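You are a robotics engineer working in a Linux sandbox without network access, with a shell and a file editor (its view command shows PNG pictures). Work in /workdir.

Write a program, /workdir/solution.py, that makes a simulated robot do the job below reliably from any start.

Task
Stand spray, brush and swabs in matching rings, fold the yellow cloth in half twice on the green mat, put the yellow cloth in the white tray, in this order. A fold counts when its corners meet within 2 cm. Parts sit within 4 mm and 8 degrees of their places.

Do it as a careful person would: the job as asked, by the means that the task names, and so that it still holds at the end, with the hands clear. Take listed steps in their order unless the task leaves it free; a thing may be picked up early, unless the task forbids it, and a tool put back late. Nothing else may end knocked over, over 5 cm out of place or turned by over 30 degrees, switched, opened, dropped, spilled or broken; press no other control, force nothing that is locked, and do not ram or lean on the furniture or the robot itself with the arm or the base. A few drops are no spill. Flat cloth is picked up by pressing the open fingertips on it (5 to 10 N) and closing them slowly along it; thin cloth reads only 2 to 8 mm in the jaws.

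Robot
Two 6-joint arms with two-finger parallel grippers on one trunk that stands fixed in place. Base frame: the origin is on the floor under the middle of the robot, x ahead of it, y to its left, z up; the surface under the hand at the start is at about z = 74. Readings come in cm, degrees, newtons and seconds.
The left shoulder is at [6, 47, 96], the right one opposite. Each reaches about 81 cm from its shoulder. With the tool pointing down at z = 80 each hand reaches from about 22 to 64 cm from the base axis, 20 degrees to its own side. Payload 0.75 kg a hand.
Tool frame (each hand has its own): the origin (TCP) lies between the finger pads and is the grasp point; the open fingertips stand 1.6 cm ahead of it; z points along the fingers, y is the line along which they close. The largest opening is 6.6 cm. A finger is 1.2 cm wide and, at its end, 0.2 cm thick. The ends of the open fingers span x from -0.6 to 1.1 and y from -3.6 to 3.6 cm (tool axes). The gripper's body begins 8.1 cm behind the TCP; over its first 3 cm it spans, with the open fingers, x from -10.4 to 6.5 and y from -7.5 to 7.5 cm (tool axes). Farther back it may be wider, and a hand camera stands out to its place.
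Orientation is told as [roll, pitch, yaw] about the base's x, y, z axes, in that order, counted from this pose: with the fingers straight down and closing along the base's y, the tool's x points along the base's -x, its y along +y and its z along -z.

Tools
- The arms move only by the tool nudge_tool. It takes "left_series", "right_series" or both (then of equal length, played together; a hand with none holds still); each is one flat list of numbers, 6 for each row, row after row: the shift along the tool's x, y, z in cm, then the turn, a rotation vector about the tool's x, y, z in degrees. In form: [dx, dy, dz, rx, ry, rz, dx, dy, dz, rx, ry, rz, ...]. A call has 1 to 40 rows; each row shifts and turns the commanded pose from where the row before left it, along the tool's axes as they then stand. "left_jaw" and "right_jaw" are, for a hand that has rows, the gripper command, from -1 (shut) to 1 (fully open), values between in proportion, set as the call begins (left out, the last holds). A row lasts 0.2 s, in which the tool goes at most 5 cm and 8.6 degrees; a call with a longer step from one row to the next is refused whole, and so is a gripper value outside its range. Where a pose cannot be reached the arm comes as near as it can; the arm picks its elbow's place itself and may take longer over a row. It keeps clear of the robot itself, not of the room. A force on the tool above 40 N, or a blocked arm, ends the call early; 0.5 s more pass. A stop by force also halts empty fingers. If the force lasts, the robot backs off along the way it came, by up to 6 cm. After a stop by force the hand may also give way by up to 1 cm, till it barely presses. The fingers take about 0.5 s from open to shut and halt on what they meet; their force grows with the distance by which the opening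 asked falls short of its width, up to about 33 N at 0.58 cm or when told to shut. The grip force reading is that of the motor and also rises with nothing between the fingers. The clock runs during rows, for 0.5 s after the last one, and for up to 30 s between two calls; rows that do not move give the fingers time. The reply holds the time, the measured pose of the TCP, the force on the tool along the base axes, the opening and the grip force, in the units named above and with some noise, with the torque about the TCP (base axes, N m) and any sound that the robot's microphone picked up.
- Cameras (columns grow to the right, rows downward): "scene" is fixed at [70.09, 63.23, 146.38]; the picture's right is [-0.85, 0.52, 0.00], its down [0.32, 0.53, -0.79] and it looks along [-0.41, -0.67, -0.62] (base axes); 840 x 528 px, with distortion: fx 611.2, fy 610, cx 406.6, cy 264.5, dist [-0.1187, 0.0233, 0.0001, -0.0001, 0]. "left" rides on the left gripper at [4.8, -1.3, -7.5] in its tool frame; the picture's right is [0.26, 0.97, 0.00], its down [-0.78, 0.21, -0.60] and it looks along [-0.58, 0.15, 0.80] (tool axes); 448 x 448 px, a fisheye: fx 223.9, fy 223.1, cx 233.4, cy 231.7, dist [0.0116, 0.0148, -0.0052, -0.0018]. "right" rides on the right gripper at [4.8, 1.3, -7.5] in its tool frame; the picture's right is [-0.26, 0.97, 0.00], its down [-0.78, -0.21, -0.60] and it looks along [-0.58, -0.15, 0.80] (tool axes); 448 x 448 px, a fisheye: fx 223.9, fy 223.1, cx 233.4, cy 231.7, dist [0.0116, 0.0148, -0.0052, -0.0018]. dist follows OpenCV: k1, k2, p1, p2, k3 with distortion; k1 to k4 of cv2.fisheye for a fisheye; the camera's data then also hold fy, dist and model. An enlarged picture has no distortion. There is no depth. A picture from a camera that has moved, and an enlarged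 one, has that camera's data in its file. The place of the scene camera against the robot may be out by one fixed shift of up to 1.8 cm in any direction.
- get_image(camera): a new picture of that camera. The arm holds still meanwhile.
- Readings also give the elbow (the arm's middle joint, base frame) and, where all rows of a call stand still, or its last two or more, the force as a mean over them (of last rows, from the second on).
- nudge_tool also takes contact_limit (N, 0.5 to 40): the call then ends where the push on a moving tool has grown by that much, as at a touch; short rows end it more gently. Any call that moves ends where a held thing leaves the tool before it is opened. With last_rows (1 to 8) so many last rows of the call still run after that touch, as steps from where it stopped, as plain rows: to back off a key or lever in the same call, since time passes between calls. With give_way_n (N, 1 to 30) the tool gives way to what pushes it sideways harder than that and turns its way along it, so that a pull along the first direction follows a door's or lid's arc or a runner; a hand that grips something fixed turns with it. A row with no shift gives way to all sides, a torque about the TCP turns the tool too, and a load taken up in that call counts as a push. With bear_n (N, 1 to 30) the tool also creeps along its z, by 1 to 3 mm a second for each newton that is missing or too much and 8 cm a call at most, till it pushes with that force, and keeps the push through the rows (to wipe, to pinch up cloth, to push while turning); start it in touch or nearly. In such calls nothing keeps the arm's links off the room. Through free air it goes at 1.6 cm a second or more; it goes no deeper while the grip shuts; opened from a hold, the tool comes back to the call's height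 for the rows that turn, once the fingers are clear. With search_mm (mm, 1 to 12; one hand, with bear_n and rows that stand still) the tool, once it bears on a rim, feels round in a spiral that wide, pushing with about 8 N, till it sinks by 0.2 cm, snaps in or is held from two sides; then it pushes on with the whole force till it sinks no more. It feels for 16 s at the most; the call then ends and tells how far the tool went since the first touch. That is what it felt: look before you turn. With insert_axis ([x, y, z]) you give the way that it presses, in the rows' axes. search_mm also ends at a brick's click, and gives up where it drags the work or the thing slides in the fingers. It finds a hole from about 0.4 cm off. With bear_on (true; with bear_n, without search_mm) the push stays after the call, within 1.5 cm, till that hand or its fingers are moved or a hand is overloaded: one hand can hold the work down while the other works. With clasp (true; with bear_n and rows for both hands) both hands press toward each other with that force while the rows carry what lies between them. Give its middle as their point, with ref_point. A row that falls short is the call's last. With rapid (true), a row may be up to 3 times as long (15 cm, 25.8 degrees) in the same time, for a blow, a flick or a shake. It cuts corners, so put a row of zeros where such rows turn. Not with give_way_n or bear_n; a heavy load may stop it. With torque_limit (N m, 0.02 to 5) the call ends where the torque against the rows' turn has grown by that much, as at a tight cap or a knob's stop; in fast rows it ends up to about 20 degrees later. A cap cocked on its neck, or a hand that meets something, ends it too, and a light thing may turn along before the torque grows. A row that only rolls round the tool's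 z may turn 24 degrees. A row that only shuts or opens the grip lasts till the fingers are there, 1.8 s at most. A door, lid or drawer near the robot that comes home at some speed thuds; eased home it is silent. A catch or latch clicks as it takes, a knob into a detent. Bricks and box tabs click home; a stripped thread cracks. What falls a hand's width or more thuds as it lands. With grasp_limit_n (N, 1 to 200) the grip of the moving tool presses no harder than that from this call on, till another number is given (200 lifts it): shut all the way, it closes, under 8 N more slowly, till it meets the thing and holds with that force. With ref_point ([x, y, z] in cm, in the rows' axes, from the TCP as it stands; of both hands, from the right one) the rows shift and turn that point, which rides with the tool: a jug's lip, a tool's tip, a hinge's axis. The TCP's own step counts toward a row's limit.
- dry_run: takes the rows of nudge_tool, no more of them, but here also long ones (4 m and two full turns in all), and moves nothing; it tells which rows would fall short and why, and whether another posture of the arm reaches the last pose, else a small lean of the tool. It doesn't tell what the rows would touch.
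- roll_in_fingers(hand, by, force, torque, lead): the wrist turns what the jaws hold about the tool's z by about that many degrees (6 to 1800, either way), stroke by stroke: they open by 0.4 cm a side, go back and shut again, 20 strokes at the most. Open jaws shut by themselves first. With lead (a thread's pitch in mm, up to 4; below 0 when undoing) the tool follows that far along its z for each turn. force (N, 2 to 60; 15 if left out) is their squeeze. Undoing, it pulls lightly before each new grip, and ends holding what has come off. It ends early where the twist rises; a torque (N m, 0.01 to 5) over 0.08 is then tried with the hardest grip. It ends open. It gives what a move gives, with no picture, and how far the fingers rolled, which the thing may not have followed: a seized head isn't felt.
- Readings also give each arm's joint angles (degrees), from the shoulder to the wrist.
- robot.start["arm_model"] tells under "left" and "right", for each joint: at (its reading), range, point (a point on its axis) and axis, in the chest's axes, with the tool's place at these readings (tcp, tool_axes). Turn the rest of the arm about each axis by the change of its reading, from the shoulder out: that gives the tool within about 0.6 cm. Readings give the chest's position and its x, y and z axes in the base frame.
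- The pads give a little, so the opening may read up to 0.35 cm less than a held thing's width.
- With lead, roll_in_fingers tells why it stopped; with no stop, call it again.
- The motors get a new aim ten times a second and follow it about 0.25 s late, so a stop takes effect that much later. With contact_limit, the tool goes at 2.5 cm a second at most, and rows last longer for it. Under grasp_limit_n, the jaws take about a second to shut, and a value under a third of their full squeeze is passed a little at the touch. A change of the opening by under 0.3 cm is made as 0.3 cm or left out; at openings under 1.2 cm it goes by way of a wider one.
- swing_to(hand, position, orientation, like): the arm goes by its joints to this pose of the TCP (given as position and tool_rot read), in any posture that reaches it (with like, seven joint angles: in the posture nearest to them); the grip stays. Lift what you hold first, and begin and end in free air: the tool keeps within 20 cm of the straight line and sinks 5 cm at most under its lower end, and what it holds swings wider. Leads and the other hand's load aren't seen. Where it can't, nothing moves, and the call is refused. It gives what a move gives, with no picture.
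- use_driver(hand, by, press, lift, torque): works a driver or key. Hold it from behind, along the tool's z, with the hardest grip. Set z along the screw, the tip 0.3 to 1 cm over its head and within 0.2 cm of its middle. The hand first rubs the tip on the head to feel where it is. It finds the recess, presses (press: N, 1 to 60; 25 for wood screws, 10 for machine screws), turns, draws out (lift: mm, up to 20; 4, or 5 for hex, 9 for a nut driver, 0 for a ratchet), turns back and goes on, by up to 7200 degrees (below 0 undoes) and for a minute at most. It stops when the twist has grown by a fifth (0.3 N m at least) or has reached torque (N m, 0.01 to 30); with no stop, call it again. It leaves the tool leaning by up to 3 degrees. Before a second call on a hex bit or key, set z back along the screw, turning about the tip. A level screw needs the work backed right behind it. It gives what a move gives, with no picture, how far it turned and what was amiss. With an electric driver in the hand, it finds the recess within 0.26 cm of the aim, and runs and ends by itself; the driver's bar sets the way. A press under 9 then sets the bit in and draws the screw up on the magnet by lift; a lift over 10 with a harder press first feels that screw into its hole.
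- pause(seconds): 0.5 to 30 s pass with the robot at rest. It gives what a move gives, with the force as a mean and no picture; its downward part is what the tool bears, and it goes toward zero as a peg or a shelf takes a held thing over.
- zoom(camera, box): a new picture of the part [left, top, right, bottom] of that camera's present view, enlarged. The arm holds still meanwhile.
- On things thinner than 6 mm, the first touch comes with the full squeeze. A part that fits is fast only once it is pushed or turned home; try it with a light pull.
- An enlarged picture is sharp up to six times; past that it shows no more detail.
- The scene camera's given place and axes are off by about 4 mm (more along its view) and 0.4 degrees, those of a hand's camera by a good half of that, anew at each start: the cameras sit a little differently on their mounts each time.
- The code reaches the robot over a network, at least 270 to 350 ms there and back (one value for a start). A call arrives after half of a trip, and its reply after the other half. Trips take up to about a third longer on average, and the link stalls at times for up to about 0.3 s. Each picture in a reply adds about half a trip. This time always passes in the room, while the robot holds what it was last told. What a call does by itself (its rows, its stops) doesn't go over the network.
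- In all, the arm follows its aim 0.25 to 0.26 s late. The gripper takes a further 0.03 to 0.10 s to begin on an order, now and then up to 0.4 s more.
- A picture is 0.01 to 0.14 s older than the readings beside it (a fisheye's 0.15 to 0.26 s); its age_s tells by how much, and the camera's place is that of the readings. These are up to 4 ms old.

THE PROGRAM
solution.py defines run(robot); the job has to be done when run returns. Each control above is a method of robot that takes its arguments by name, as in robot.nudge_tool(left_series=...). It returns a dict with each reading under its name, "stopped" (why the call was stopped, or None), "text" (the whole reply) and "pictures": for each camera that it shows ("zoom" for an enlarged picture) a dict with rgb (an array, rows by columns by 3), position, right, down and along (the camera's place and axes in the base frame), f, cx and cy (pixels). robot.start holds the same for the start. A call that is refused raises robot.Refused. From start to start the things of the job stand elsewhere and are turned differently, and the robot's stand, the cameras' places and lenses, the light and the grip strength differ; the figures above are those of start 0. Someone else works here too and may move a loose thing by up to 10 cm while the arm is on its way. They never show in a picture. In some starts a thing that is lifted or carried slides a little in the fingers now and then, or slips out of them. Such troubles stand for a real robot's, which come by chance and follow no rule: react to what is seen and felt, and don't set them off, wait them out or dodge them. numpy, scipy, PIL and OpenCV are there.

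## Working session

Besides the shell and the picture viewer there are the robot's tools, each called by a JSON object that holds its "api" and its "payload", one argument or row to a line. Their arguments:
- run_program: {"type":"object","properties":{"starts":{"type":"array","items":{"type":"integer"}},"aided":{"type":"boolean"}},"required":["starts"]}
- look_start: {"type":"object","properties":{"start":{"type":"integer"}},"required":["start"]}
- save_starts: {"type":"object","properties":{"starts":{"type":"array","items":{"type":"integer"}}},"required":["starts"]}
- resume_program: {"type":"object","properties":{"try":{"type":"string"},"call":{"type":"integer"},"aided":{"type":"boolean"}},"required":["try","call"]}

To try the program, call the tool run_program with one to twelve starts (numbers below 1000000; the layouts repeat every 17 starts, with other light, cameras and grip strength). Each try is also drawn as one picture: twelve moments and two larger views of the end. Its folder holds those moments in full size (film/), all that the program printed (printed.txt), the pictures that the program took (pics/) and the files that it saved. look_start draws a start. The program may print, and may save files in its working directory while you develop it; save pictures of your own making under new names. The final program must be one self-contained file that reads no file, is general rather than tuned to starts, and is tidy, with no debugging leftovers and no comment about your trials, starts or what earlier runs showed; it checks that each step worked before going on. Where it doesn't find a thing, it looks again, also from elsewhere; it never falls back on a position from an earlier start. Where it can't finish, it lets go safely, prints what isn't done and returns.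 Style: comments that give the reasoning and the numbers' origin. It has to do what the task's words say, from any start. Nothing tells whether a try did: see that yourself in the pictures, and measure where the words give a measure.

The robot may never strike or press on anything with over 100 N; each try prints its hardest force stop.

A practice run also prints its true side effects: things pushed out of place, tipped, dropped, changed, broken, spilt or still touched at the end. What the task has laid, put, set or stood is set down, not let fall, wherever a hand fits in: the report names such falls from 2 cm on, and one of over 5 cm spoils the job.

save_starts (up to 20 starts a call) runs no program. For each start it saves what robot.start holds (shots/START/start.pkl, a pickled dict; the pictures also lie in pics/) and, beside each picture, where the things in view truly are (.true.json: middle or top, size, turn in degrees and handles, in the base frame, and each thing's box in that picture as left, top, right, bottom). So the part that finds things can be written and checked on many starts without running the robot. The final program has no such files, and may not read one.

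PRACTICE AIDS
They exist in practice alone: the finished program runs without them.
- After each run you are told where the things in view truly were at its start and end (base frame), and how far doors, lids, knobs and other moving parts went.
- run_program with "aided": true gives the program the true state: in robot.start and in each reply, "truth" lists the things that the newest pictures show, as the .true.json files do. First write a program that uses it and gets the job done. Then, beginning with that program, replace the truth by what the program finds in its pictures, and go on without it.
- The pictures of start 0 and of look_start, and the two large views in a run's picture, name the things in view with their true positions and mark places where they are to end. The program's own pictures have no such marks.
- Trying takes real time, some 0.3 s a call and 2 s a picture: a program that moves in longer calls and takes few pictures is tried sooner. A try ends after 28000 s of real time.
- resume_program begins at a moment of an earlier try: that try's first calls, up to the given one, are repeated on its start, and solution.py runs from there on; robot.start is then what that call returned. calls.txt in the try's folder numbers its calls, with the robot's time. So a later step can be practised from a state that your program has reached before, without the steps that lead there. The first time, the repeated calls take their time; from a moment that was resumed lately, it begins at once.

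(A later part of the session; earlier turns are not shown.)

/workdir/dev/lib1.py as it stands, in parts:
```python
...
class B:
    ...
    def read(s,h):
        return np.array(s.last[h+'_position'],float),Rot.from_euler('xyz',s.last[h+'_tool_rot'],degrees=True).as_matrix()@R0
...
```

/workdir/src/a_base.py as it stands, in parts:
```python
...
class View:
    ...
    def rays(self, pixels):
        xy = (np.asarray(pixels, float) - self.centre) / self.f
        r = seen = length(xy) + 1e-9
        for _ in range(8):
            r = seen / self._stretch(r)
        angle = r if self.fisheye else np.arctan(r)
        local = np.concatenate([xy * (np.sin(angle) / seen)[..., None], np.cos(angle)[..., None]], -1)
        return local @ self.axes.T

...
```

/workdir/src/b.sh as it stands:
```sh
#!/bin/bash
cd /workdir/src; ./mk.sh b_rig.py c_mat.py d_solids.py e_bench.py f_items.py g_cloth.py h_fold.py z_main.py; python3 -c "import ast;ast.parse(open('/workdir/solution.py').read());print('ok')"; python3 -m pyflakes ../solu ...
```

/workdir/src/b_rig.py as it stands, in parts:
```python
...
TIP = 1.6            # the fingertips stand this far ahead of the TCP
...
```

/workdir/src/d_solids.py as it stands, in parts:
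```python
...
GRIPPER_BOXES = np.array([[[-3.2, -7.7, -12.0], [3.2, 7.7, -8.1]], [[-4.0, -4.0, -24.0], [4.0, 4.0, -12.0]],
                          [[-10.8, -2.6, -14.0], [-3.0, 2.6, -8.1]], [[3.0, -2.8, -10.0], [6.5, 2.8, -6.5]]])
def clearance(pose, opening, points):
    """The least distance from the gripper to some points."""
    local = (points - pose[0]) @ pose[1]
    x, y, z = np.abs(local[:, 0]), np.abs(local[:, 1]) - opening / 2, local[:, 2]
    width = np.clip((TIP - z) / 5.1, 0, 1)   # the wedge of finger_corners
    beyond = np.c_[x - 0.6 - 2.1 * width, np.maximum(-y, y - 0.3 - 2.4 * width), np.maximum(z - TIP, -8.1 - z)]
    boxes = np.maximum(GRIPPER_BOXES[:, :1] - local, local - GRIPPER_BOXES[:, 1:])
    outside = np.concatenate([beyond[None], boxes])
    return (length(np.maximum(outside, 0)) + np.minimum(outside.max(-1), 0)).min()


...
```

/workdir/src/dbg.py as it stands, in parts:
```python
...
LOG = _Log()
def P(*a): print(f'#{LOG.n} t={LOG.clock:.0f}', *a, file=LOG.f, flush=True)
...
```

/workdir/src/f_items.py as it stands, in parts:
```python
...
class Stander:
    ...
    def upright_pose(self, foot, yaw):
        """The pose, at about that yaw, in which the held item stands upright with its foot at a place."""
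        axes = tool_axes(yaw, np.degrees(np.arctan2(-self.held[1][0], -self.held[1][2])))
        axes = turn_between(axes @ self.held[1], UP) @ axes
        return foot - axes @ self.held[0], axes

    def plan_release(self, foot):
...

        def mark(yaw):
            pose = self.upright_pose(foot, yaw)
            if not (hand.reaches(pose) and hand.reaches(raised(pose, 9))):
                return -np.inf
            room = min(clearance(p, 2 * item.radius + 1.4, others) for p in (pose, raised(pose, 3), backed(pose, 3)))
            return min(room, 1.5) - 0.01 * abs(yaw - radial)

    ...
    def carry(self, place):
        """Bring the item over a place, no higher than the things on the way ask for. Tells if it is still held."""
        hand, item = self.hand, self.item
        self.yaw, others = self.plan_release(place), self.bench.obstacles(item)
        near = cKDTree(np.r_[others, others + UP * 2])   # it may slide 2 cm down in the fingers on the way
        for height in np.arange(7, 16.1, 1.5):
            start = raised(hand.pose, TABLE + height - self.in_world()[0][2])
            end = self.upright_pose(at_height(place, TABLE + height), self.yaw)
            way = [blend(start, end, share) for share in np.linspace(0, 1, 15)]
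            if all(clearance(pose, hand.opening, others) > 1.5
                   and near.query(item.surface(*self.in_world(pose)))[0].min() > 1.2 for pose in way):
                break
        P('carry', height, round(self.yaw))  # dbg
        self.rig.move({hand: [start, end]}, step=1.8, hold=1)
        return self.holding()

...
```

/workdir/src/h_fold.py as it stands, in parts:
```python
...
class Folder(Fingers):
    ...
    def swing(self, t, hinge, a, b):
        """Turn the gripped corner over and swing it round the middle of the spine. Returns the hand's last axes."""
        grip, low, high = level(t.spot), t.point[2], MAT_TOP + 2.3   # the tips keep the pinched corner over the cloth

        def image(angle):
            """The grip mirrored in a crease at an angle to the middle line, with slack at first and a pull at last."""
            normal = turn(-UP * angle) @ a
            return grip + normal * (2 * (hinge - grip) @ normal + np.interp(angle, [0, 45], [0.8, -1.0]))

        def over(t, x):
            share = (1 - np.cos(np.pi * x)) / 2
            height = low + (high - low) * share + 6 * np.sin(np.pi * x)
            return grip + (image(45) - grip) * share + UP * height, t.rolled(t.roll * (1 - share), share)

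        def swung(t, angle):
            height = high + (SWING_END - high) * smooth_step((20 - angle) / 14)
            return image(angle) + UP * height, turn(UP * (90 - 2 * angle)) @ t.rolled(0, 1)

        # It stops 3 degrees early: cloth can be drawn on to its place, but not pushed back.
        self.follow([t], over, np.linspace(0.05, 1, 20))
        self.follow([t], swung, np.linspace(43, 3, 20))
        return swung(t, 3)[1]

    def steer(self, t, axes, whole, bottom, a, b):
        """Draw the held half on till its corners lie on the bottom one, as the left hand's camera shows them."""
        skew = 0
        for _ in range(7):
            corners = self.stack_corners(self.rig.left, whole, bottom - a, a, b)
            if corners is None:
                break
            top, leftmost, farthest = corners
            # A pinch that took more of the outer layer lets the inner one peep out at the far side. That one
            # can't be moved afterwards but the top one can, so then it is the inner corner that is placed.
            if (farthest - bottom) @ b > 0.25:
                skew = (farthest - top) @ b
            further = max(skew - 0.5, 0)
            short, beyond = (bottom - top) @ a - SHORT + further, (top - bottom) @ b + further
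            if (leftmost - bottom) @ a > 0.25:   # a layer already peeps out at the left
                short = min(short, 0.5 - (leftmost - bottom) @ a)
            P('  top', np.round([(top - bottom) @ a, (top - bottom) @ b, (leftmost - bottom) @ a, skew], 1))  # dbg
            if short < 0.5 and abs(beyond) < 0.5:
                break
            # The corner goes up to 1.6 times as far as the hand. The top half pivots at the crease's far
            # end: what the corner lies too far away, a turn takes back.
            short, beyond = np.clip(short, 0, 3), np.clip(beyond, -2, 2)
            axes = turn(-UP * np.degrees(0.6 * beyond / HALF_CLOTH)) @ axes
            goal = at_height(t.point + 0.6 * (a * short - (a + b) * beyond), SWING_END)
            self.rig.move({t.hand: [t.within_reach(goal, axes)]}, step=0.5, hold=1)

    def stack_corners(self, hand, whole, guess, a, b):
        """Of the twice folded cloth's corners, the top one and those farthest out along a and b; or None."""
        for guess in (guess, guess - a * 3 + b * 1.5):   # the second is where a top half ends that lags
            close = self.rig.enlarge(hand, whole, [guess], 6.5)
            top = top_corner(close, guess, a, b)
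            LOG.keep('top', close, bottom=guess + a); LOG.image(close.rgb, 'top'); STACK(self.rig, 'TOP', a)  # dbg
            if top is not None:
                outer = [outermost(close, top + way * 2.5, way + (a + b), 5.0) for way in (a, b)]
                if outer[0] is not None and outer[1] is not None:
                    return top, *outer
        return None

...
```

View /tmp/m.png

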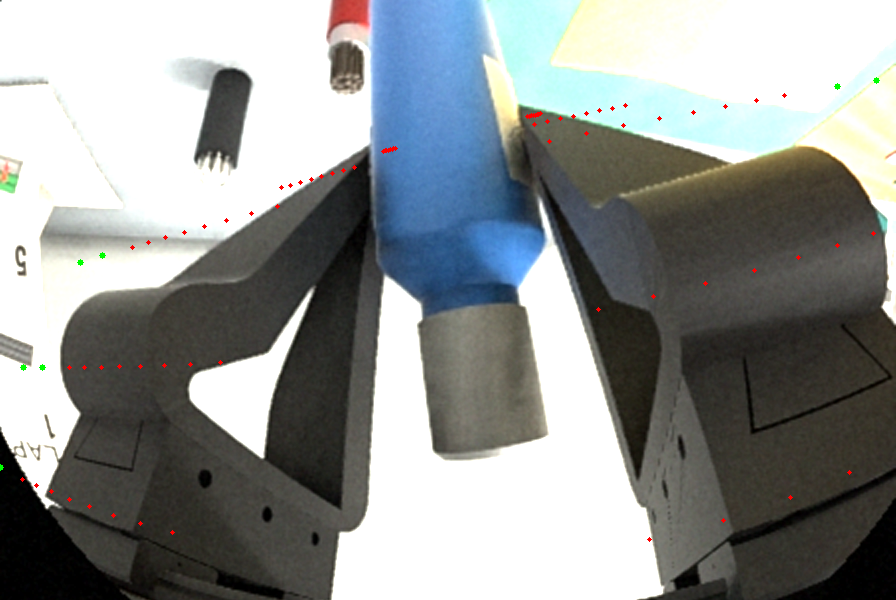

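```bash
cd /workdir/src; python3 - <<'EOF'
p='d_solids.py'; s=open(p).read()
old=s[s.index("    width = np.clip((TIP - z) / 5.1"):s.index("    boxes = np.maximum(GRIPPER_BOXES")]
new='''    # The wedge of finger_corners, and the bulge on its back near the root.
    half_width, thickness = np.interp(z, [-3.5, TIP], [2.7, 0.6]), np.interp(z, [-5, -3.5, TIP], [4.0, 2.7, 0.3])
    beyond = np.c_[x - half_width, np.maximum(-y, y - thickness), np.maximum(z - TIP, -8.1 - z)]
'''
s=s.replace(old,new); open(p,'w').write(s)
p='f_items.py'; s=open(p).read()
s=s.replace("return min(room, 1.5) - 0.01 * abs(yaw - radial)","return min(room, 2.5) - 0.01 * abs(yaw - radial)")
s=s.replace("""            return min(room, 2.5) - 0.01""","""            LOG.room[round(yaw)] = round(room, 1)  # dbg
            return min(room, 2.5) - 0.01""")
s=s.replace("""        def mark(yaw):
            pose = self.upright_pose(foot, yaw)""","""        LOG.room = {}  # dbg
        def mark(yaw):
            pose = self.upright_pose(foot, yaw)""")
s=s.replace("P('carry', height, round(self.yaw))","P('carry', height, round(self.yaw), 'room', LOG.room.get(round(self.yaw)))")
open(p,'w').write(s)
EOF
./b.sh
```

```text
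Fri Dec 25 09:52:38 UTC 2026
ok
python3.13: No module named pyflakes
```

{"api": "run_program", "payload": {
  "starts": [100015],
  "aided": true
}}

```text
start 100015: the program ran to its end; ended at 387 s after 221 calls; force stops 0; side effects: none; picture: runs/063_start100015/film.png
truly, at the start (base frame, cm): screen spray middle [63.7, -40.5, 79.6], turned -136.0 degrees; dust brush middle [59.7, -25.6, 78.2], turned -145.0 degrees; swab tube middle [68.8, -22.5, 78.0], turned -136.0 degrees; yellow cloth middle [47.5, 6.2, 74.3], its own corners [[29.7, 21.9, 74.3], [32.0, -10.4, 74.3], [64.2, -8.8, 74.3], [62.0, 23.4, 74.3]], 100% lying open; green mat top [47.3, 3.0, 74.2], turned 90.0 degrees; white tray top [39.1, -30.0, 74.4], turned 90.0 degrees; white tray middle [41.8, -30.0, 75.7], turned -90.0 degrees; battery cell middle [34.8, -48.0, 75.5], turned -90.0 degrees; battery cell middle [38.8, -48.0, 75.5], turned 90.0 degrees; battery cell middle [42.8, -48.0, 75.5], turned 90.0 degrees; battery cell middle [46.8, -48.0, 75.5], turned -90.0 degrees; cell rest middle [44.8, -48.0, 74.5], turned -90.0 degrees; battery cell middle [50.8, -48.0, 75.5], turned -90.0 degrees; battery cell middle [54.8, -48.0, 75.5], turned 90.0 degrees
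truly, at the end (base frame, cm): screen spray middle [52.0, -23.7, 80.0], turned -116.0 degrees; dust brush middle [51.9, -30.3, 78.6], turned 170.0 degrees; swab tube middle [51.9, -36.4, 78.4], turned -120.0 degrees; yellow cloth middle [38.4, -29.5, 74.9], its own corners [[46.9, -23.6, 74.5], [47.0, -23.1, 74.9], [46.9, -21.6, 74.8], [47.1, -23.7, 74.6]], 28% lying open; green mat top [47.3, 3.0, 74.2], turned 90.0 degrees; white tray top [39.1, -30.0, 74.4], turned 90.0 degrees; white tray middle [41.8, -30.0, 75.7], turned -90.0 degrees; battery cell middle [34.8, -48.0, 75.5], turned -90.0 degrees; battery cell middle [38.8, -48.0, 75.5], turned 90.0 degrees; battery cell middle [42.8, -48.0, 75.5], turned 90.0 degrees; cell rest middle [44.8, -48.0, 74.5], turned -90.0 degrees; battery cell middle [46.8, -48.0, 75.5], turned -90.0 degrees; port board middle [48.8, 53.8, 75.6], turned -90.0 degrees; battery cell middle [50.8, -48.0, 75.5], turned -90.0 degrees; loudspeaker middle [54.7, 53.8, 75.7], turned -90.0 degrees; battery cell middle [54.8, -48.0, 75.5], turned 90.0 degrees
The job is done.
```

```bash
cd /workdir; grep -E "held|fits|RAISED|carry|ENTER|TOP|  top|EVEN|GRIPPED|TRAY|SHEAR|lips|DRAG1|NIP" runs/063_start100015/out.txt | cut -c1-150
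```

```text
#16 t=24 carry 7.0 27 room 3.4
#18 t=29   fits [0.92] 1
#19 t=29   fits [0.97] 1
#19 t=29 held spray 0.97 change [ 0.05  0.07 -0.25] [ 0.11 -0.39 -0.05] ([52.1, -24.0, 86.4], 1)
#25 t=36 ENTER spray [0. 0.] [-0.02 -0.05  2.3 ] [-0.4, -1.2, 1.6]
#42 t=71 carry 7.0 40 room 2.5
#44 t=75   fits [0.92] 1
#45 t=75   fits [0.95] 1
#45 t=75 held brush 0.95 change [-0.04 -0.3  -0.41] [-0.07  0.22  0.03] ([52.2, -30.7, 85.5], 1)
#51 t=83 ENTER brush [0. 0.] [-0.03  0.03  2.34] [1.4, 1.5, 1.2]
#68 t=117 carry 7.0 38 room 2.7
#70 t=121   fits [0.95] 1
#71 t=121   fits [0.95] 1
#71 t=121 held swabs 0.95 change [ 0.21 -0.09 -0.16] [-0.04  0.26  0.02] ([52.3, -37.2, 84.6], 1)
#77 t=130 ENTER swabs [0. 0.] [-0.09  0.15  2.5 ] [1.7, -1.0, 2.5]
#97 t=172 NIP left 4.4 0.07 0.23
#97 t=172 NIP right 4.4 0.15 0.26
#110 t=197   lips left [-1.   0.1] [ 0.8  0.2 -0.2 -0.4]
#114 t=201   lips right [-0.9  0. ] [ 0.1  0.1  0.1 -0.1]
#114 t=201 DRAG1 l[1.2 0.4] r[1.2 0. ]
#130 t=224   lips left [0.2 0.3] [-0.2  0.1 -0.2 -0.4]
#134 t=228   lips right [0.4 0.4] [ 0.1  0.1 -0.4 -0.8]
#149 t=250 SHEAR (1.8, 2, 35, 4) [ 0.  -0.3] [-0.1 -0.1] [0.4 0.4]
#153 t=262 TOP a [-0.   1.6  0.7] b [ 0.2 -0.4 -0.7] z [0.9 0.8] max 1.9 c0 [45.9 18.4 74.3]
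#153 t=262   top [ 0.4 -0.8  1.3  0. ]
#156 t=265 TOP a [-0.   1.7  0.8] b [ 0.2 -0.4 -0.5] z [0.2 0.4] max 1.8 c0 [45.9 18.4 74.3]
#156 t=265   top [ 0.5 -0.5  1.5  0. ]
#164 t=278 TOP a [-0.   1.7  0.7] b [ 0.2 -0.3 -0.4] z [0.2 0.5] max 1.8 c0 [45.9 18.4 74.3]
#164 t=278 EVEN [ 1.  -0.1  0.8]
#201 t=343 GRIPPED a [0.1 1.7 0.1] b [ 0.1 -0.2  0. ] z [0.3 0.4] max 1.8 c0 [45.9 18.4 74.3]
#207 t=361 TRAY a [-0.1  2.   0.5] b [0.2 0.  0.1] z [0.3 0.4] max 2.1 c0 [ 46.9 -23.6  74.5]
#214 t=367 TOP a [-0.1  2.   0.5] b [0.2 0.  0.1] z [0.3 0.4] max 2.1 c0 [ 46.9 -23.6  74.5]
#214 t=367 EVEN [ 1.7 -0.1  1.5]
```

```bash
cd /workdir; for r in 056 057 058 059 060 061 062 063; do for d in runs/${r}_start*; do [ -f $d/out.txt ] || continue; echo -n "$r ${d##*start} $(( ${d##*start} % 17 )) "; grep -m1 -A0 "TOP a" $d/out.txt | cut -d' ' -f3- | cut -c1-100 | tr '\n' ' '; grep -m1 SHEAR $d/out.txt | cut -d' ' -f4- | cut -c1-60| tr '\n' ' '; echo; done; done | grep TOP; grep -c "43, 3, 20" runs/05[6-9]_start*/solution.py | awk -F'[/_:]' '{print $2,$NF}' | uniq
```

```text
056 1275 0 TOP a [-0.1 -2.4 -3. ] b [-0.2  2.7  2.4] z [0.7 0.7] max 3.9 c0 [45.6 22.3 74.3] (2.9, 2, 30, 5) [0. 0.] [0. 0.] [0.2 0.4] 
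057 1293 1 TOP a [-0.3 -1.1 -2.3] b [-0.5  0.6  0.6] z [2.  1.7] max 2.9 c0 [46.2 20.9 74.3] (1.8, 2, 35, 4) [0. 0.] [-0.2  0.1] [0.1 0.2] 
057 1311 2 TOP a [ 0.  -0.2 -2.1] b [-0.4  0.4  1. ] z [2.3 1.2] max 2.8 c0 [45.3 15.3 74.3] (2.9, 2, 30, 5) [ 0.  -0.1] [0. 0.] [0.2 0.2] 
057 1329 3 TOP a [ 0.5 -1.8 -1.2] b [0.  2.3 0.1] z [0.3 1.3] max 3.3 c0 [45.5 22.2 74.3] (1.8, 2, 35, 4) [ 0.  -0.4] [ 0.  -0.2] [0.6 0.6] 
057 1347 4 TOP a [ 0.2 -0.3 -0.8] b [ 0.   0.3 -0.3] z [0.4 0.6] max 1.1 c0 [44.5 19.  74.3] (2.9, 2, 30, 5) [-0.1 -0.3] [-0.1 -0.1] [0.3 0.2] 
057 1365 5 TOP a [ 0.1 -2.2 -2.3] b [0.1 2.7 1.9] z [0.1 0.4] max 3.5 c0 [44.1 15.7 74.3] (1.8, 2, 35, 4) [ 0.  -0.1] [-0.1  0.1] [0.6 0.7] 
057 1383 6 TOP a [ 0.2 -2.5 -2. ] b [0.  2.2 0.3] z [0.3 1. ] max 3.5 c0 [45.7 22.1 74.3] (2.9, 2, 30, 5) [ 0.  -0.2] [ 0.  -0.2] [0.4 0.7] 
057 1401 7 TOP a [ 0.6 -1.7 -0.9] b [-0.   3.   0.5] z [1.2 2.4] max 3.9 c0 [45.3 21.7 74.3] (1.8, 2, 35, 4) [-0.  -0.3] [-0.  -0.1] [0.7 1.1] 
057 1419 8 TOP a [ 0.2 -0.8 -1.7] b [0.  1.2 0.9] z [2.2 1.8] max 2.7 c0 [45.8 22.2 74.3] (2.9, 2, 30, 5) [0. 0.] [-0.   0.2] [0.3 0.4] 
057 1437 9 TOP a [ 0.1 -1.6 -2.4] b [0.3 2.  1.5] z [1.  0.9] max 2.9 c0 [44.4 22.9 74.3] (1.8, 2, 35, 4) [ 0.  -0.1] [-0.   0.2] [0.4 0.6] 
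057 1455 10 TOP a [ 0.2  0.6 -0.2] b [0.  0.7 0.3] z [1.8 1.6] max 2.0 c0 [45.9 22.2 74.3] (2.9, 2, 30, 5) [ 0.1 -0.2] [0. 0.] [0.5 0.7] 
057 1491 12 TOP a [ 0.1 -3.8 -5.3] b [0.5 1.8 2.8] z [3.7 1. ] max 6.1 c0 [43.9 22.8 74.3] (2.9, 2, 30, 5) [0. 0.] [-0.   0.1] [0.2 0.3] 
058 1383 6 TOP a [ 0.2 -4.4 -3.4] b [0.  3.4 1.1] z [0.2 1.2] max 5.7 c0 [45.7 22.1 74.3] (2.9, 2, 30, 5) [ 0.  -0.2] [ 0.  -0.2] [0.4 0.7] 
059 1383 6 TOP a [ 0.2 -0.9 -1.9] b [-0.1  0.6  0.3] z [0.9 0.8] max 2.2 c0 [45.7 22.1 74.3] (2.9, 2, 30, 5) [ 0.  -0.1] [0. 0.] [0.4 0.7] 
060 1383 6 TOP a [ 0.2 -1.6 -2.4] b [0.  0.6 0.4] z [1.9 1.6] max 3.0 c0 [45.7 22.1 74.3] (2.9, 2, 30, 5) [0. 0.] [0. 0.] [0.4 0.7] 
062 1499 3 TOP a [ 0.2 -0.6 -1.5] b [0.1 1.5 1.4] z [0.4 0.5] max 2.2 c0 [45.4 22.2 74.3] (1.8, 2, 35, 4) [0. 0.] [0. 0.] [0.4 0.7] 
063 100015 4 TOP a [-0.   1.6  0.7] b [ 0.2 -0.4 -0.7] z [0.9 0.8] max 1.9 c0 [45.9 18.4 74.3] (1.8, 2, 35, 4) [ 0.  -0.3] [-0.1 -0.1] [0.4 0.4] 
056 1
057 1
058 1
059 0
```

```bash
cd /workdir/src; python3 - <<'EOF'
p='h_fold.py'; s=open(p).read()
s=s.replace("# It stops 3 degrees early: cloth can be drawn on to its place, but not pushed back.","# The top half lands up to 4 degrees ahead of the hand, and can be drawn on but not pushed back.")
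s=s.replace("np.linspace(43, 3, 20))\n        return swung(t, 3)[1]","np.linspace(43, 5.5, 20))\n        return swung(t, 5.5)[1]")
s=s.replace("for guess in (guess, guess - a * 3 + b * 1.5):","for guess in (guess, guess - a * 4 + b * 2):")
s=s.replace("        for _ in range(7):\n            corners = self.stack_corners(self.rig.left","        for _ in range(8):\n            corners = self.stack_corners(self.rig.left")
open(p,'w').write(s)
EOF
./b.sh 2>/dev/null
```

```text
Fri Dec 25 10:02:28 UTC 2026
ok
python3.13: No module named pyflakes
```

{"api": "run_program", "payload": {
  "starts": [100015,100016,100017,100018,100019,100020,100021,100022,100023,100024,100025,100026],
  "aided": true
}}

```text
start 100015: the program ran to its end; ended at 376 s after 216 calls; force stops 0; side effects: none; picture: runs/064_start100015/film.png
truly, at the start (base frame, cm): screen spray middle [63.7, -40.5, 79.6], turned -136.0 degrees; dust brush middle [59.7, -25.6, 78.2], turned -145.0 degrees; swab tube middle [68.8, -22.5, 78.0], turned -136.0 degrees; yellow cloth middle [47.5, 6.2, 74.3], its own corners [[29.7, 21.9, 74.3], [32.0, -10.4, 74.3], [64.2, -8.8, 74.3], [62.0, 23.4, 74.3]], 100% lying open; green mat top [47.3, 3.0, 74.2], turned 90.0 degrees; white tray top [39.1, -30.0, 74.4], turned 90.0 degrees; white tray middle [41.8, -30.0, 75.7], turned -90.0 degrees; battery cell middle [34.8, -48.0, 75.5], turned -90.0 degrees; battery cell middle [38.8, -48.0, 75.5], turned 90.0 degrees; battery cell middle [42.8, -48.0, 75.5], turned 90.0 degrees; battery cell middle [46.8, -48.0, 75.5], turned -90.0 degrees; cell rest middle [44.8, -48.0, 74.5], turned -90.0 degrees; battery cell middle [50.8, -48.0, 75.5], turned -90.0 degrees; battery cell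 middle [54.8, -48.0, 75.5], turned 90.0 degrees
truly, at the end (base frame, cm): screen spray middle [51.9, -23.8, 80.0], turned -116.0 degrees; dust brush middle [51.9, -30.4, 78.6], turned 169.0 degrees; swab tube middle [52.0, -36.6, 78.4], turned -121.0 degrees; yellow cloth middle [38.1, -29.6, 74.9], its own corners [[46.2, -22.5, 74.5], [46.3, -23.1, 75.0], [46.6, -22.5, 74.8], [46.4, -22.3, 74.7]], 26% lying open; green mat top [47.3, 3.0, 74.2], turned 90.0 degrees; white tray top [39.1, -30.1, 74.4], turned 90.0 degrees; white tray middle [41.8, -30.1, 75.7], turned -90.0 degrees; battery cell middle [34.8, -48.0, 75.5], turned -90.0 degrees; battery cell middle [38.8, -48.0, 75.5], turned 90.0 degrees; battery cell middle [42.8, -48.0, 75.5], turned 90.0 degrees; cell rest middle [44.8, -48.0, 74.5], turned -90.0 degrees; battery cell middle [46.8, -48.0, 75.5], turned -90.0 degrees; port board middle [48.8, 53.8, 75.6], turned -90.0 degrees; battery cell middle [50.8, -48.0, 75.5], turned -90.0 degrees; loudspeaker middle [54.7, 53.8, 75.7], turned -90.0 degrees; battery cell middle [54.8, -48.0, 75.5], turned 90.0 degrees
The job is done.

start 100016: the program ran to its end; ended at 351 s after 207 calls; force stops 0; side effects: none; picture: runs/064_start100016/film.png
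truly, at the start (base frame, cm): screen spray middle [72.9, -24.1, 79.6], turned 88.0 degrees; dust brush middle [60.4, -28.3, 78.2], turned -36.0 degrees; swab tube middle [61.7, -41.7, 78.0], turned 133.0 degrees; yellow cloth middle [48.7, -3.0, 74.3], its own corners [[29.2, 10.5, 74.3], [35.2, -21.3, 74.3], [67.0, -16.0, 74.3], [61.1, 15.8, 74.3]], 100% lying open; green mat top [47.3, -2.0, 74.2], turned 90.0 degrees; white tray top [39.1, -35.0, 74.4], turned 90.0 degrees; white tray middle [41.8, -35.0, 75.7], turned -90.0 degrees; battery cell middle [34.8, -53.0, 75.5], turned -90.0 degrees; battery cell middle [38.8, -53.0, 75.5], turned 90.0 degrees; battery cell middle [42.8, -53.0, 75.5], turned 90.0 degrees; battery cell middle [46.8, -53.0, 75.5], turned -90.0 degrees; cell rest middle [44.8, -53.0, 74.5], turned -90.0 degrees; battery cell middle [50.8, -53.0, 75.5], turned -90.0 degrees; battery cell middle [54.8, -53.0, 75.5], turned 90.0 degrees
truly, at the end (base frame, cm): screen spray middle [51.8, -28.6, 80.0], turned 67.0 degrees; dust brush middle [51.9, -35.2, 78.6], turned -73.0 degrees; swab tube middle [51.9, -41.3, 78.4], turned 164.0 degrees; yellow cloth middle [38.3, -35.2, 74.9], its own corners [[45.5, -26.9, 74.5], [45.7, -27.9, 75.0], [45.8, -27.3, 74.8], [45.3, -26.6, 74.6]], 26% lying open; green mat top [47.3, -2.0, 74.2], turned 90.0 degrees; white tray top [39.1, -35.0, 74.4], turned 90.0 degrees; white tray middle [41.8, -35.0, 75.7], turned -90.0 degrees; battery cell middle [34.8, -53.0, 75.5], turned -90.0 degrees; battery cell middle [38.8, -53.0, 75.5], turned 90.0 degrees; battery cell middle [42.8, -53.0, 75.5], turned 90.0 degrees; cell rest middle [44.8, -53.0, 74.5], turned -90.0 degrees; battery cell middle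 [46.8, -53.0, 75.5], turned -90.0 degrees; port board middle [48.8, 48.8, 75.6], turned -90.0 degrees; battery cell middle [50.8, -53.0, 75.5], turned -90.0 degrees; loudspeaker middle [54.7, 48.8, 75.7], turned -90.0 degrees; battery cell middle [54.8, -53.0, 75.5], turned 90.0 degrees
The job is done.

start 100017: the program ran to its end; ended at 361 s after 198 calls; force stops 0; side effects: none; picture: runs/064_start100017/film.png
truly, at the start (base frame, cm): screen spray middle [61.7, -24.2, 79.6], turned 8.0 degrees; dust brush middle [62.6, -29.7, 78.2], turned 40.0 degrees; swab tube middle [70.8, -25.0, 78.0], turned -26.0 degrees; yellow cloth middle [49.1, 4.6, 74.3], its own corners [[30.7, 19.5, 74.3], [34.2, -12.6, 74.3], [66.4, -9.7, 74.3], [62.9, 22.4, 74.3]], 100% lying open; green mat top [47.3, 8.0, 74.2], turned 90.0 degrees; white tray top [39.1, -25.0, 74.4], turned 90.0 degrees; minus contact middle [35.6, -83.1, 75.5], turned -90.0 degrees; bridge contact middle [42.2, -83.1, 75.5], turned -90.0 degrees; contact rest middle [44.8, -85.5, 74.5], turned -90.0 degrees; lower battery shell middle [44.8, -64.0, 74.6], turned -90.0 degrees; white tray middle [41.8, -25.0, 75.7], turned -90.0 degrees
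truly, at the end (base frame, cm): screen spray middle [52.0, -18.6, 80.0], turned 58.0 degrees; dust brush middle [51.9, -25.2, 78.6], turned 67.0 degrees; swab tube middle [52.0, -31.5, 78.4], turned 2.0 degrees; yellow cloth middle [37.6, -23.8, 74.9], its own corners [[45.5, -17.0, 74.5], [45.9, -17.3, 74.9], [46.9, -16.3, 74.5], [45.3, -17.5, 74.6]], 27% lying open; green mat top [47.3, 8.0, 74.2], turned 90.0 degrees; white tray top [39.1, -25.0, 74.4], turned 90.0 degrees; white tray middle [41.8, -25.0, 75.7], turned -90.0 degrees; battery cell middle [34.8, -43.0, 75.5], turned -90.0 degrees; battery cell middle [38.8, -43.0, 75.5], turned 90.0 degrees; battery cell middle [42.8, -43.0, 75.5], turned 90.0 degrees; cell rest middle [44.8, -43.0, 74.5], turned -90.0 degrees; battery cell middle [46.8, -43.0, 75.5], turned -90.0 degrees; port board middle [48.8, 58.8, 75.6], turned -90.0 degrees; battery cell middle [50.8, -43.0, 75.5], turned -90.0 degrees; battery cell middle [54.8, -43.0, 75.5], turned 90.0 degrees; loudspeaker middle [54.7, 58.8, 75.7], turned -90.0 degrees
Not done: no longer in its ring: spray.

start 100018: the program ran to its end; ended at 390 s after 226 calls; force stops 0; side effects: none; picture: runs/064_start100018/film.png
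truly, at the start (base frame, cm): screen spray middle [67.1, -28.9, 79.6], turned -89.0 degrees; dust brush middle [61.1, -39.8, 78.2], turned 88.0 degrees; swab tube middle [60.5, -25.8, 78.0], turned -92.0 degrees; yellow cloth middle [49.2, 7.8, 74.3], its own corners [[32.6, 24.6, 74.3], [32.7, -7.7, 74.3], [65.0, -8.3, 74.3], [64.9, 24.0, 74.3]], 100% lying open; green mat top [47.3, 8.0, 74.2], turned 90.0 degrees; white tray top [39.1, -25.0, 74.4], turned 90.0 degrees; battery cell middle [38.8, -43.0, 75.5], turned 90.0 degrees; battery cell middle [42.8, -43.0, 75.5], turned 90.0 degrees; battery cell middle [34.8, -43.0, 75.5], turned -90.0 degrees; battery cell middle [46.8, -43.0, 75.5], turned -90.0 degrees; cell rest middle [44.8, -43.0, 74.5], turned -90.0 degrees; battery cell middle [50.8, -43.0, 75.5], turned -90.0 degrees; battery cell middle [54.8, -43.0, 75.5], turned 90.0 degrees; white tray middle [41.8, -25.0, 75.7], turned -90.0 degrees; lower battery shell middle [44.8, -64.0, 74.6], turned -90.0 degrees; upper battery shell middle [56.3, -64.0, 74.7], turned -90.0 degrees
truly, at the end (base frame, cm): screen spray middle [52.1, -18.6, 80.0], turned -60.0 degrees; dust brush middle [52.1, -25.3, 78.6], turned 126.0 degrees; swab tube middle [52.0, -31.3, 78.4], turned -124.0 degrees; yellow cloth middle [38.6, -25.3, 74.9], its own corners [[45.1, -17.7, 74.5], [46.4, -18.3, 75.0], [46.9, -17.1, 74.8], [45.9, -17.4, 74.5]], 28% lying open; green mat top [47.3, 8.0, 74.2], turned 90.0 degrees; white tray top [39.2, -24.9, 74.4], turned 90.0 degrees; white tray middle [41.9, -25.0, 75.7], turned -90.0 degrees; battery cell middle [34.8, -43.0, 75.5], turned -90.0 degrees; battery cell middle [38.8, -43.0, 75.5], turned 90.0 degrees; cell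 rest middle [44.8, -43.0, 74.5], turned -90.0 degrees; port board middle [48.8, 58.8, 75.6], turned -90.0 degrees; loudspeaker middle [54.7, 58.8, 75.7], turned -90.0 degrees; battery cell middle [54.8, -43.0, 75.5], turned 90.0 degrees; phone battery middle [48.7, 65.4, 75.7], turned -90.0 degrees; module rest middle [53.3, 63.0, 74.7], turned -90.0 degrees; vibration motor middle [54.7, 62.8, 75.7], turned -90.0 degrees
The job is done.

start 100019: the program ran to its end; ended at 371 s after 218 calls; force stops 0; side effects: none; picture: runs/064_start100019/film.png
truly, at the start (base frame, cm): screen spray middle [59.1, -27.2, 79.6], turned 175.0 degrees; dust brush middle [71.4, -20.6, 78.2], turned 16.0 degrees; swab tube middle [63.7, -17.4, 78.0], turned 33.0 degrees; yellow cloth middle [46.0, 5.9, 74.3], its own corners [[28.0, 21.3, 74.3], [30.7, -10.9, 74.3], [62.9, -8.9, 74.3], [60.3, 23.3, 74.3]], 100% lying open; green mat top [47.3, 8.0, 74.2], turned 90.0 degrees; white tray top [39.1, -25.0, 74.4], turned 90.0 degrees; minus contact middle [35.6, -83.1, 75.5], turned -90.0 degrees; bridge contact middle [42.2, -83.1, 75.5], turned -90.0 degrees; contact rest middle [44.8, -85.5, 74.5], turned -90.0 degrees; lower battery shell middle [44.8, -64.0, 74.6], turned -90.0 degrees; upper battery shell middle [56.3, -64.0, 74.7], turned -90.0 degrees; white tray middle [41.8, -25.0, 75.7], turned -90.0 degrees
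truly, at the end (base frame, cm): screen spray middle [51.9, -18.6, 80.0], turned -174.0 degrees; dust brush middle [52.0, -25.3, 78.6], turned 20.0 degrees; swab tube middle [51.9, -31.5, 78.4], turned 36.0 degrees; yellow cloth middle [37.7, -24.9, 74.9], its own corners [[45.3, -17.3, 74.5], [45.4, -17.6, 75.0], [45.3, -16.5, 74.9], [45.3, -17.3, 74.7]], 27% lying open; green mat top [47.3, 8.0, 74.2], turned 90.0 degrees; white tray top [39.1, -25.0, 74.4], turned 90.0 degrees; white tray middle [41.8, -25.0, 75.7], turned -90.0 degrees; battery cell middle [34.8, -43.0, 75.5], turned -90.0 degrees; battery cell middle [38.8, -43.0, 75.5], turned 90.0 degrees; battery cell middle [42.8, -43.0, 75.5], turned 90.0 degrees; cell rest middle [44.8, -43.0, 74.5], turned -90.0 degrees; battery cell middle [46.8, -43.0, 75.5], turned -90.0 degrees; port board middle [48.8, 58.8, 75.6], turned -90.0 degrees; battery cell middle [50.8, -43.0, 75.5], turned -90.0 degrees; loudspeaker middle [54.7, 58.8, 75.7], turned -90.0 degrees; battery cell middle [54.8, -43.0, 75.5], turned 90.0 degrees
The job is done.

start 100020: the program ran to its end; ended at 370 s after 207 calls; force stops 0; side effects: none; picture: runs/064_start100020/film.png
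truly, at the start (base frame, cm): screen spray middle [60.0, -22.8, 79.6], turned 149.0 degrees; dust brush middle [60.8, -35.2, 78.2], turned -93.0 degrees; swab tube middle [68.4, -33.7, 78.0], turned -13.0 degrees; yellow cloth middle [45.0, 10.9, 74.3], its own corners [[26.7, 25.9, 74.3], [30.1, -6.2, 74.3], [62.2, -3.5, 74.3], [58.8, 28.6, 74.3]], 100% lying open; green mat top [47.3, 8.0, 74.2], turned 90.0 degrees; white tray top [39.1, -25.0, 74.4], turned 90.0 degrees; battery cell middle [34.8, -43.0, 75.5], turned -90.0 degrees; battery cell middle [38.8, -43.0, 75.5], turned 90.0 degrees; battery cell middle [42.8, -43.0, 75.5], turned 90.0 degrees; white tray middle [41.8, -25.0, 75.7], turned -90.0 degrees; battery cell middle [46.8, -43.0, 75.5], turned -90.0 degrees; cell rest middle [44.8, -43.0, 74.5], turned -90.0 degrees; battery cell middle [50.8, -43.0, 75.5], turned -90.0 degrees; battery cell middle [54.8, -43.0, 75.5], turned 90.0 degrees
truly, at the end (base frame, cm): screen spray middle [52.0, -18.6, 80.0], turned 157.0 degrees; dust brush middle [52.0, -25.1, 78.6], turned -59.0 degrees; swab tube middle [52.0, -31.3, 78.4], turned 19.0 degrees; yellow cloth middle [38.9, -25.8, 74.9], its own corners [[46.2, -17.7, 74.5], [46.6, -18.6, 75.0], [46.7, -17.8, 74.9], [45.9, -17.6, 74.6]], 27% lying open; green mat top [47.3, 8.0, 74.2], turned 90.0 degrees; white tray top [39.1, -25.0, 74.4], turned 90.0 degrees; white tray middle [41.8, -25.0, 75.7], turned -90.0 degrees; battery cell middle [34.8, -43.0, 75.5], turned -90.0 degrees; battery cell middle [38.8, -43.0, 75.5], turned 90.0 degrees; battery cell middle [42.8, -43.0, 75.5], turned 90.0 degrees; cell rest middle [44.8, -43.0, 74.5], turned -90.0 degrees; battery cell middle [46.8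, -43.0, 75.5], turned -90.0 degrees; port board middle [48.8, 58.8, 75.6], turned -90.0 degrees; battery cell middle [50.8, -43.0, 75.5], turned -90.0 degrees; battery cell middle [54.8, -43.0, 75.5], turned 90.0 degrees; loudspeaker middle [54.7, 58.8, 75.7], turned -90.0 degrees
The job is done.

start 100021: the program ran to its end; ended at 359 s after 208 calls; force stops 0; side effects: none; picture: runs/064_start100021/film.png
truly, at the start (base frame, cm): screen spray middle [68.1, -14.7, 79.6], turned 152.0 degrees; dust brush middle [72.3, -28.3, 78.2], turned -13.0 degrees; swab tube middle [62.2, -30.9, 78.0], turned -96.0 degrees; yellow cloth middle [45.4, 7.4, 74.3], its own corners [[27.6, 23.0, 74.3], [29.9, -9.2, 74.3], [62.2, -7.5, 74.3], [59.8, 24.7, 74.3]], 100% lying open; green mat top [47.3, 8.0, 74.2], turned 90.0 degrees; white tray top [39.1, -25.0, 74.4], turned 90.0 degrees; minus contact middle [35.6, -83.1, 75.5], turned -90.0 degrees; bridge contact middle [42.2, -83.1, 75.5], turned -90.0 degrees; contact rest middle [44.8, -85.5, 74.5], turned -90.0 degrees; lower battery shell middle [44.8, -64.0, 74.6], turned -90.0 degrees; upper battery shell middle [56.3, -64.0, 74.7], turned -90.0 degrees; white tray middle [41.8, -25.0, 75.7], turned -90.0 degrees
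truly, at the end (base frame, cm): screen spray middle [52.0, -18.7, 80.0], turned 167.0 degrees; dust brush middle [52.1, -25.3, 78.6], turned 2.0 degrees; swab tube middle [52.0, -31.5, 78.4], turned -68.0 degrees; yellow cloth middle [38.8, -23.8, 74.9], its own corners [[46.8, -16.7, 74.5], [47.1, -17.2, 75.0], [47.1, -16.4, 74.8], [46.9, -16.6, 74.7]], 27% lying open; green mat top [47.3, 8.0, 74.2], turned 90.0 degrees; white tray top [39.1, -25.1, 74.4], turned 90.0 degrees; white tray middle [41.8, -25.1, 75.7], turned -90.0 degrees; battery cell middle [34.8, -43.0, 75.5], turned -90.0 degrees; battery cell middle [38.8, -43.0, 75.5], turned 90.0 degrees; battery cell middle [42.8, -43.0, 75.5], turned 90.0 degrees; cell rest middle [44.8, -43.0, 74.5], turned -90.0 degrees; battery cell middle [46.8, -43.0, 75.5], turned -90.0 degrees; port board middle [48.8, 58.8, 75.6], turned -90.0 degrees; battery cell middle [50.8, -43.0, 75.5], turned -90.0 degrees; battery cell middle [54.8, -43.0, 75.5], turned 90.0 degrees; loudspeaker middle [54.7, 58.8, 75.7], turned -90.0 degrees
The job is done.

start 100022: the program ran to its end; ended at 312 s after 199 calls; force stops 0; side effects: none; picture: runs/064_start100022/film.png
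truly, at the start (base frame, cm): screen spray middle [59.4, -21.9, 79.6], turned -11.0 degrees; dust brush middle [61.1, -36.8, 78.2], turned 155.0 degrees; swab tube middle [58.9, -27.8, 78.0], turned -26.0 degrees; yellow cloth middle [45.3, 7.2, 74.3], its own corners [[26.5, 21.6, 74.3], [31.0, -10.4, 74.3], [63.0, -6.6, 74.3], [58.5, 25.4, 74.3]], 100% lying open; green mat top [47.3, 8.0, 74.2], turned 90.0 degrees; white tray top [39.1, -25.0, 74.4], turned 90.0 degrees; battery cell middle [34.8, -43.0, 75.5], turned -90.0 degrees; battery cell middle [38.8, -43.0, 75.5], turned 90.0 degrees; white tray middle [41.8, -25.0, 75.7], turned -90.0 degrees; battery cell middle [42.8, -43.0, 75.5], turned 90.0 degrees; battery cell middle [46.8, -43.0, 75.5], turned -90.0 degrees; cell rest middle [44.8, -43.0, 74.5], turned -90.0 degrees; battery cell middle [50.8, -43.0, 75.5], turned -90.0 degrees; battery cell middle [54.8, -43.0, 75.5], turned 90.0 degrees; lower battery shell middle [44.8, -64.0, 74.6], turned -90.0 degrees
truly, at the end (base frame, cm): screen spray middle [51.7, -18.5, 80.0], turned 60.0 degrees; dust brush middle [51.8, -25.1, 78.6], turned -165.0 degrees; swab tube middle [51.9, -31.3, 78.4], turned -51.0 degrees; yellow cloth middle [37.9, 5.4, 74.4], its own corners [[45.6, 21.8, 74.3], [44.8, -10.4, 74.3], [45.4, -10.2, 74.3], [45.7, 21.9, 74.5]], 52% lying open; green mat top [47.3, 8.0, 74.2], turned 90.0 degrees; white tray top [39.0, -25.0, 74.4], turned 90.0 degrees; white tray middle [41.7, -25.0, 75.7], turned -90.0 degrees; battery cell middle [34.8, -43.0, 75.5], turned -90.0 degrees; battery cell middle [38.8, -43.0, 75.5], turned 90.0 degrees; battery cell middle [42.8, -43.0, 75.5], turned 90.0 degrees; cell rest middle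 [44.8, -43.0, 74.5], turned -90.0 degrees; battery cell middle [46.8, -43.0, 75.5], turned -90.0 degrees; port board middle [48.8, 58.8, 75.6], turned -90.0 degrees; battery cell middle [50.8, -43.0, 75.5], turned -90.0 degrees; loudspeaker middle [54.7, 58.8, 75.7], turned -90.0 degrees; battery cell middle [54.8, -43.0, 75.5], turned 90.0 degrees
Stopped: the cloth could not be gripped for the second fold. Not done: fold it in half again; put it in the tray.

start 100023: the program ran to its end; ended at 436 s after 251 calls; force stops 0; side effects: none; picture: runs/064_start100023/film.png
truly, at the start (base frame, cm): screen spray middle [67.5, -30.7, 79.6], turned 66.0 degrees; dust brush middle [62.2, -31.6, 78.2], turned 88.0 degrees; swab tube middle [62.9, -17.7, 78.0], turned 175.0 degrees; yellow cloth middle [49.0, 7.6, 74.3], its own corners [[30.0, 21.7, 74.3], [34.9, -10.2, 74.3], [66.9, -6.0, 74.3], [62.0, 26.0, 74.3]], 100% lying open; green mat top [47.3, 8.0, 74.2], turned 90.0 degrees; white tray top [39.1, -25.0, 74.4], turned 90.0 degrees; minus contact middle [35.6, -83.1, 75.5], turned -90.0 degrees; bridge contact middle [42.2, -83.1, 75.5], turned -90.0 degrees; contact rest middle [44.8, -85.5, 74.5], turned -90.0 degrees; lower battery shell middle [44.8, -64.0, 74.6], turned -90.0 degrees; white tray middle [41.8, -25.0, 75.7], turned -90.0 degrees
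truly, at the end (base frame, cm): screen spray middle [52.0, -18.5, 80.0], turned 96.0 degrees; dust brush middle [51.9, -25.2, 78.6], turned 132.0 degrees; swab tube middle [51.9, -31.4, 78.4], turned 177.0 degrees; yellow cloth middle [39.0, -26.5, 74.9], its own corners [[47.0, -18.8, 74.5], [47.2, -20.0, 75.0], [47.1, -18.9, 74.8], [46.6, -18.7, 74.6]], 27% lying open; green mat top [47.3, 8.0, 74.2], turned 90.0 degrees; white tray top [39.1, -25.0, 74.4], turned 90.0 degrees; white tray middle [41.8, -25.0, 75.7], turned -90.0 degrees; battery cell middle [34.8, -43.0, 75.5], turned -90.0 degrees; battery cell middle [38.8, -43.0, 75.5], turned 90.0 degrees; battery cell middle [42.8, -43.0, 75.5], turned 90.0 degrees; cell rest middle [44.8, -43.0, 74.5], turned -90.0 degrees; battery cell middle [46.8, -43.0, 75.5], turned -90.0 degrees; port board middle [48.8, 58.8, 75.6], turned -90.0 degrees; battery cell middle [50.8, -43.0, 75.5], turned -90.0 degrees; battery cell middle [54.8, -43.0, 75.5], turned 90.0 degrees; loudspeaker middle [54.7, 58.8, 75.7], turned -90.0 degrees
The job is done.

start 100024: the program ran to its end; ended at 433 s after 265 calls; force stops 0; side effects: none; picture: runs/064_start100024/film.png
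truly, at the start (base frame, cm): screen spray middle [66.5, -18.6, 79.6], turned 165.0 degrees; dust brush middle [65.7, -30.4, 78.2], turned -76.0 degrees; swab tube middle [60.9, -41.2, 78.0], turned 7.0 degrees; yellow cloth middle [45.7, 5.7, 74.3], its own corners [[27.6, 21.0, 74.3], [30.5, -11.2, 74.3], [62.7, -9.0, 74.3], [59.8, 23.2, 74.3]], 100% lying open; green mat top [47.3, 8.0, 74.2], turned 90.0 degrees; white tray top [39.1, -25.0, 74.4], turned 90.0 degrees; battery cell middle [42.8, -43.0, 75.5], turned 90.0 degrees; battery cell middle [38.8, -43.0, 75.5], turned 90.0 degrees; battery cell middle [46.8, -43.0, 75.5], turned -90.0 degrees; battery cell middle [34.8, -43.0, 75.5], turned -90.0 degrees; cell rest middle [44.8, -43.0, 74.5], turned -90.0 degrees; battery cell middle [50.8, -43.0, 75.5], turned -90.0 degrees; white tray middle [41.8, -25.0, 75.7], turned -90.0 degrees; battery cell middle [54.8, -43.0, 75.5], turned 90.0 degrees; lower battery shell middle [44.8, -64.0, 74.6], turned -90.0 degrees; upper battery shell middle [56.3, -64.0, 74.7], turned -90.0 degrees
truly, at the end (base frame, cm): screen spray middle [52.1, -18.6, 80.0], turned 171.0 degrees; dust brush middle [52.0, -25.2, 78.6], turned -42.0 degrees; swab tube middle [52.0, -31.5, 78.4], turned 45.0 degrees; yellow cloth middle [38.5, -25.3, 74.9], its own corners [[46.7, -17.8, 74.5], [46.0, -18.5, 75.0], [46.5, -17.6, 74.9], [46.3, -17.4, 74.6]], 26% lying open; green mat top [47.3, 8.0, 74.2], turned 90.0 degrees; white tray top [39.1, -25.0, 74.4], turned 90.0 degrees; white tray middle [41.8, -25.0, 75.7], turned -90.0 degrees; battery cell middle [34.8, -43.0, 75.5], turned -90.0 degrees; battery cell middle [38.8, -43.0, 75.5], turned 90.0 degrees; battery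 cell middle [42.8, -43.0, 75.5], turned 90.0 degrees; cell rest middle [44.8, -43.0, 74.5], turned -90.0 degrees; battery cell middle [46.8, -43.0, 75.5], turned -90.0 degrees; port board middle [48.8, 58.8, 75.6], turned -90.0 degrees; battery cell middle [50.8, -43.0, 75.5], turned -90.0 degrees; loudspeaker middle [54.7, 58.8, 75.7], turned -90.0 degrees; battery cell middle [54.8, -43.0, 75.5], turned 90.0 degrees
The job is done.

start 100025: the program ran to its end; ended at 388 s after 210 calls; force stops 0; side effects: none; picture: runs/064_start100025/film.png
truly, at the start (base frame, cm): screen spray middle [63.2, -22.2, 79.6], turned 116.0 degrees; dust brush middle [67.5, -30.3, 78.2], turned -115.0 degrees; swab tube middle [58.8, -28.6, 78.0], turned 77.0 degrees; yellow cloth middle [46.5, 6.3, 74.3], its own corners [[28.2, 21.4, 74.3], [31.5, -10.8, 74.3], [63.7, -8.2, 74.3], [60.4, 24.0, 74.3]], 100% lying open; green mat top [47.3, 8.0, 74.2], turned 90.0 degrees; white tray top [39.1, -25.0, 74.4], turned 90.0 degrees; battery cell middle [46.8, -43.0, 75.5], turned -90.0 degrees; battery cell middle [42.8, -43.0, 75.5], turned 90.0 degrees; battery cell middle [50.8, -43.0, 75.5], turned -90.0 degrees; battery cell middle [38.8, -43.0, 75.5], turned 90.0 degrees; cell rest middle [44.8, -43.0, 74.5], turned -90.0 degrees; battery cell middle [54.8, -43.0, 75.5], turned 90.0 degrees; battery cell middle [34.8, -43.0, 75.5], turned -90.0 degrees; white tray middle [41.8, -25.0, 75.7], turned -90.0 degrees; lower battery shell middle [44.8, -64.0, 74.6], turned -90.0 degrees; upper battery shell middle [56.3, -64.0, 74.7], turned -90.0 degrees
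truly, at the end (base frame, cm): screen spray middle [52.4, -18.6, 80.0], turned 124.0 degrees; dust brush middle [52.2, -25.3, 78.6], turned -93.0 degrees; swab tube middle [52.1, -31.4, 78.4], turned 66.0 degrees; yellow cloth middle [38.9, -25.1, 74.9], its own corners [[46.4, -17.2, 74.5], [47.1, -17.9, 74.9], [47.0, -17.3, 74.8], [45.9, -17.3, 74.7]], 26% lying open; green mat top [47.3, 8.0, 74.2], turned 90.0 degrees; white tray top [39.4, -24.8, 74.4], turned 89.0 degrees; white tray middle [42.1, -24.9, 75.7], turned -91.0 degrees; battery cell middle [34.8, -43.0, 75.5], turned -90.0 degrees; battery cell middle [38.8, -43.0, 75.5], turned 90.0 degrees; battery cell middle [42.8, -43.0, 75.5], turned 90.0 degrees; cell rest middle [44.8, -43.0, 74.5], turned -90.0 degrees; battery cell middle [46.8, -43.0, 75.5], turned -90.0 degrees; port board middle [48.8, 58.8, 75.6], turned -90.0 degrees; battery cell middle [50.8, -43.0, 75.5], turned -90.0 degrees; loudspeaker middle [54.7, 58.8, 75.7], turned -90.0 degrees; battery cell middle [54.8, -43.0, 75.5], turned 90.0 degrees
The job is done.

start 100026: the program ran to its end; ended at 407 s after 230 calls; force stops 0; side effects: none; picture: runs/064_start100026/film.png
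truly, at the start (base frame, cm): screen spray middle [65.6, -42.1, 79.6], turned 99.0 degrees; dust brush middle [62.4, -29.7, 78.2], turned -149.0 degrees; swab tube middle [59.4, -42.3, 78.0], turned 51.0 degrees; yellow cloth middle [46.4, 0.3, 74.3], its own corners [[29.2, 16.6, 74.3], [30.3, -15.7, 74.3], [62.6, -15.3, 74.3], [61.5, 17.0, 74.3]], 100% lying open; green mat top [47.3, -2.0, 74.2], turned 90.0 degrees; white tray top [39.1, -35.0, 74.4], turned 90.0 degrees; white tray middle [41.8, -35.0, 75.7], turned -90.0 degrees; battery cell middle [34.8, -53.0, 75.5], turned -90.0 degrees; battery cell middle [38.8, -53.0, 75.5], turned 90.0 degrees; battery cell middle [42.8, -53.0, 75.5], turned 90.0 degrees; battery cell middle [46.8, -53.0, 75.5], turned -90.0 degrees; cell rest middle [44.8, -53.0, 74.5], turned -90.0 degrees; battery cell middle [50.8, -53.0, 75.5], turned -90.0 degrees; battery cell middle [54.8, -53.0, 75.5], turned 90.0 degrees
truly, at the end (base frame, cm): screen spray middle [51.9, -28.6, 80.0], turned 138.0 degrees; dust brush middle [52.1, -35.2, 78.6], turned -166.0 degrees; swab tube middle [52.0, -41.5, 78.4], turned 88.0 degrees; yellow cloth middle [38.3, -35.3, 74.9], its own corners [[45.3, -26.4, 74.5], [45.9, -28.3, 74.9], [45.7, -27.1, 74.9], [44.7, -26.5, 74.7]], 27% lying open; green mat top [47.3, -2.0, 74.2], turned 90.0 degrees; white tray top [39.1, -35.0, 74.4], turned 90.0 degrees; white tray middle [41.8, -35.0, 75.7], turned -90.0 degrees; battery cell middle [34.8, -53.0, 75.5], turned -90.0 degrees; battery cell middle [38.8, -53.0, 75.5], turned 90.0 degrees; battery cell middle [42.8, -53.0, 75.5], turned 90.0 degrees; cell rest middle [44.8, -53.0, 74.5], turned -90.0 degrees; battery cell middle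 [46.8, -53.0, 75.5], turned -90.0 degrees; port board middle [48.8, 48.8, 75.6], turned -90.0 degrees; battery cell middle [50.8, -53.0, 75.5], turned -90.0 degrees; battery cell middle [54.8, -53.0, 75.5], turned 90.0 degrees; loudspeaker middle [54.7, 48.8, 75.7], turned -90.0 degrees
The job is done.
```

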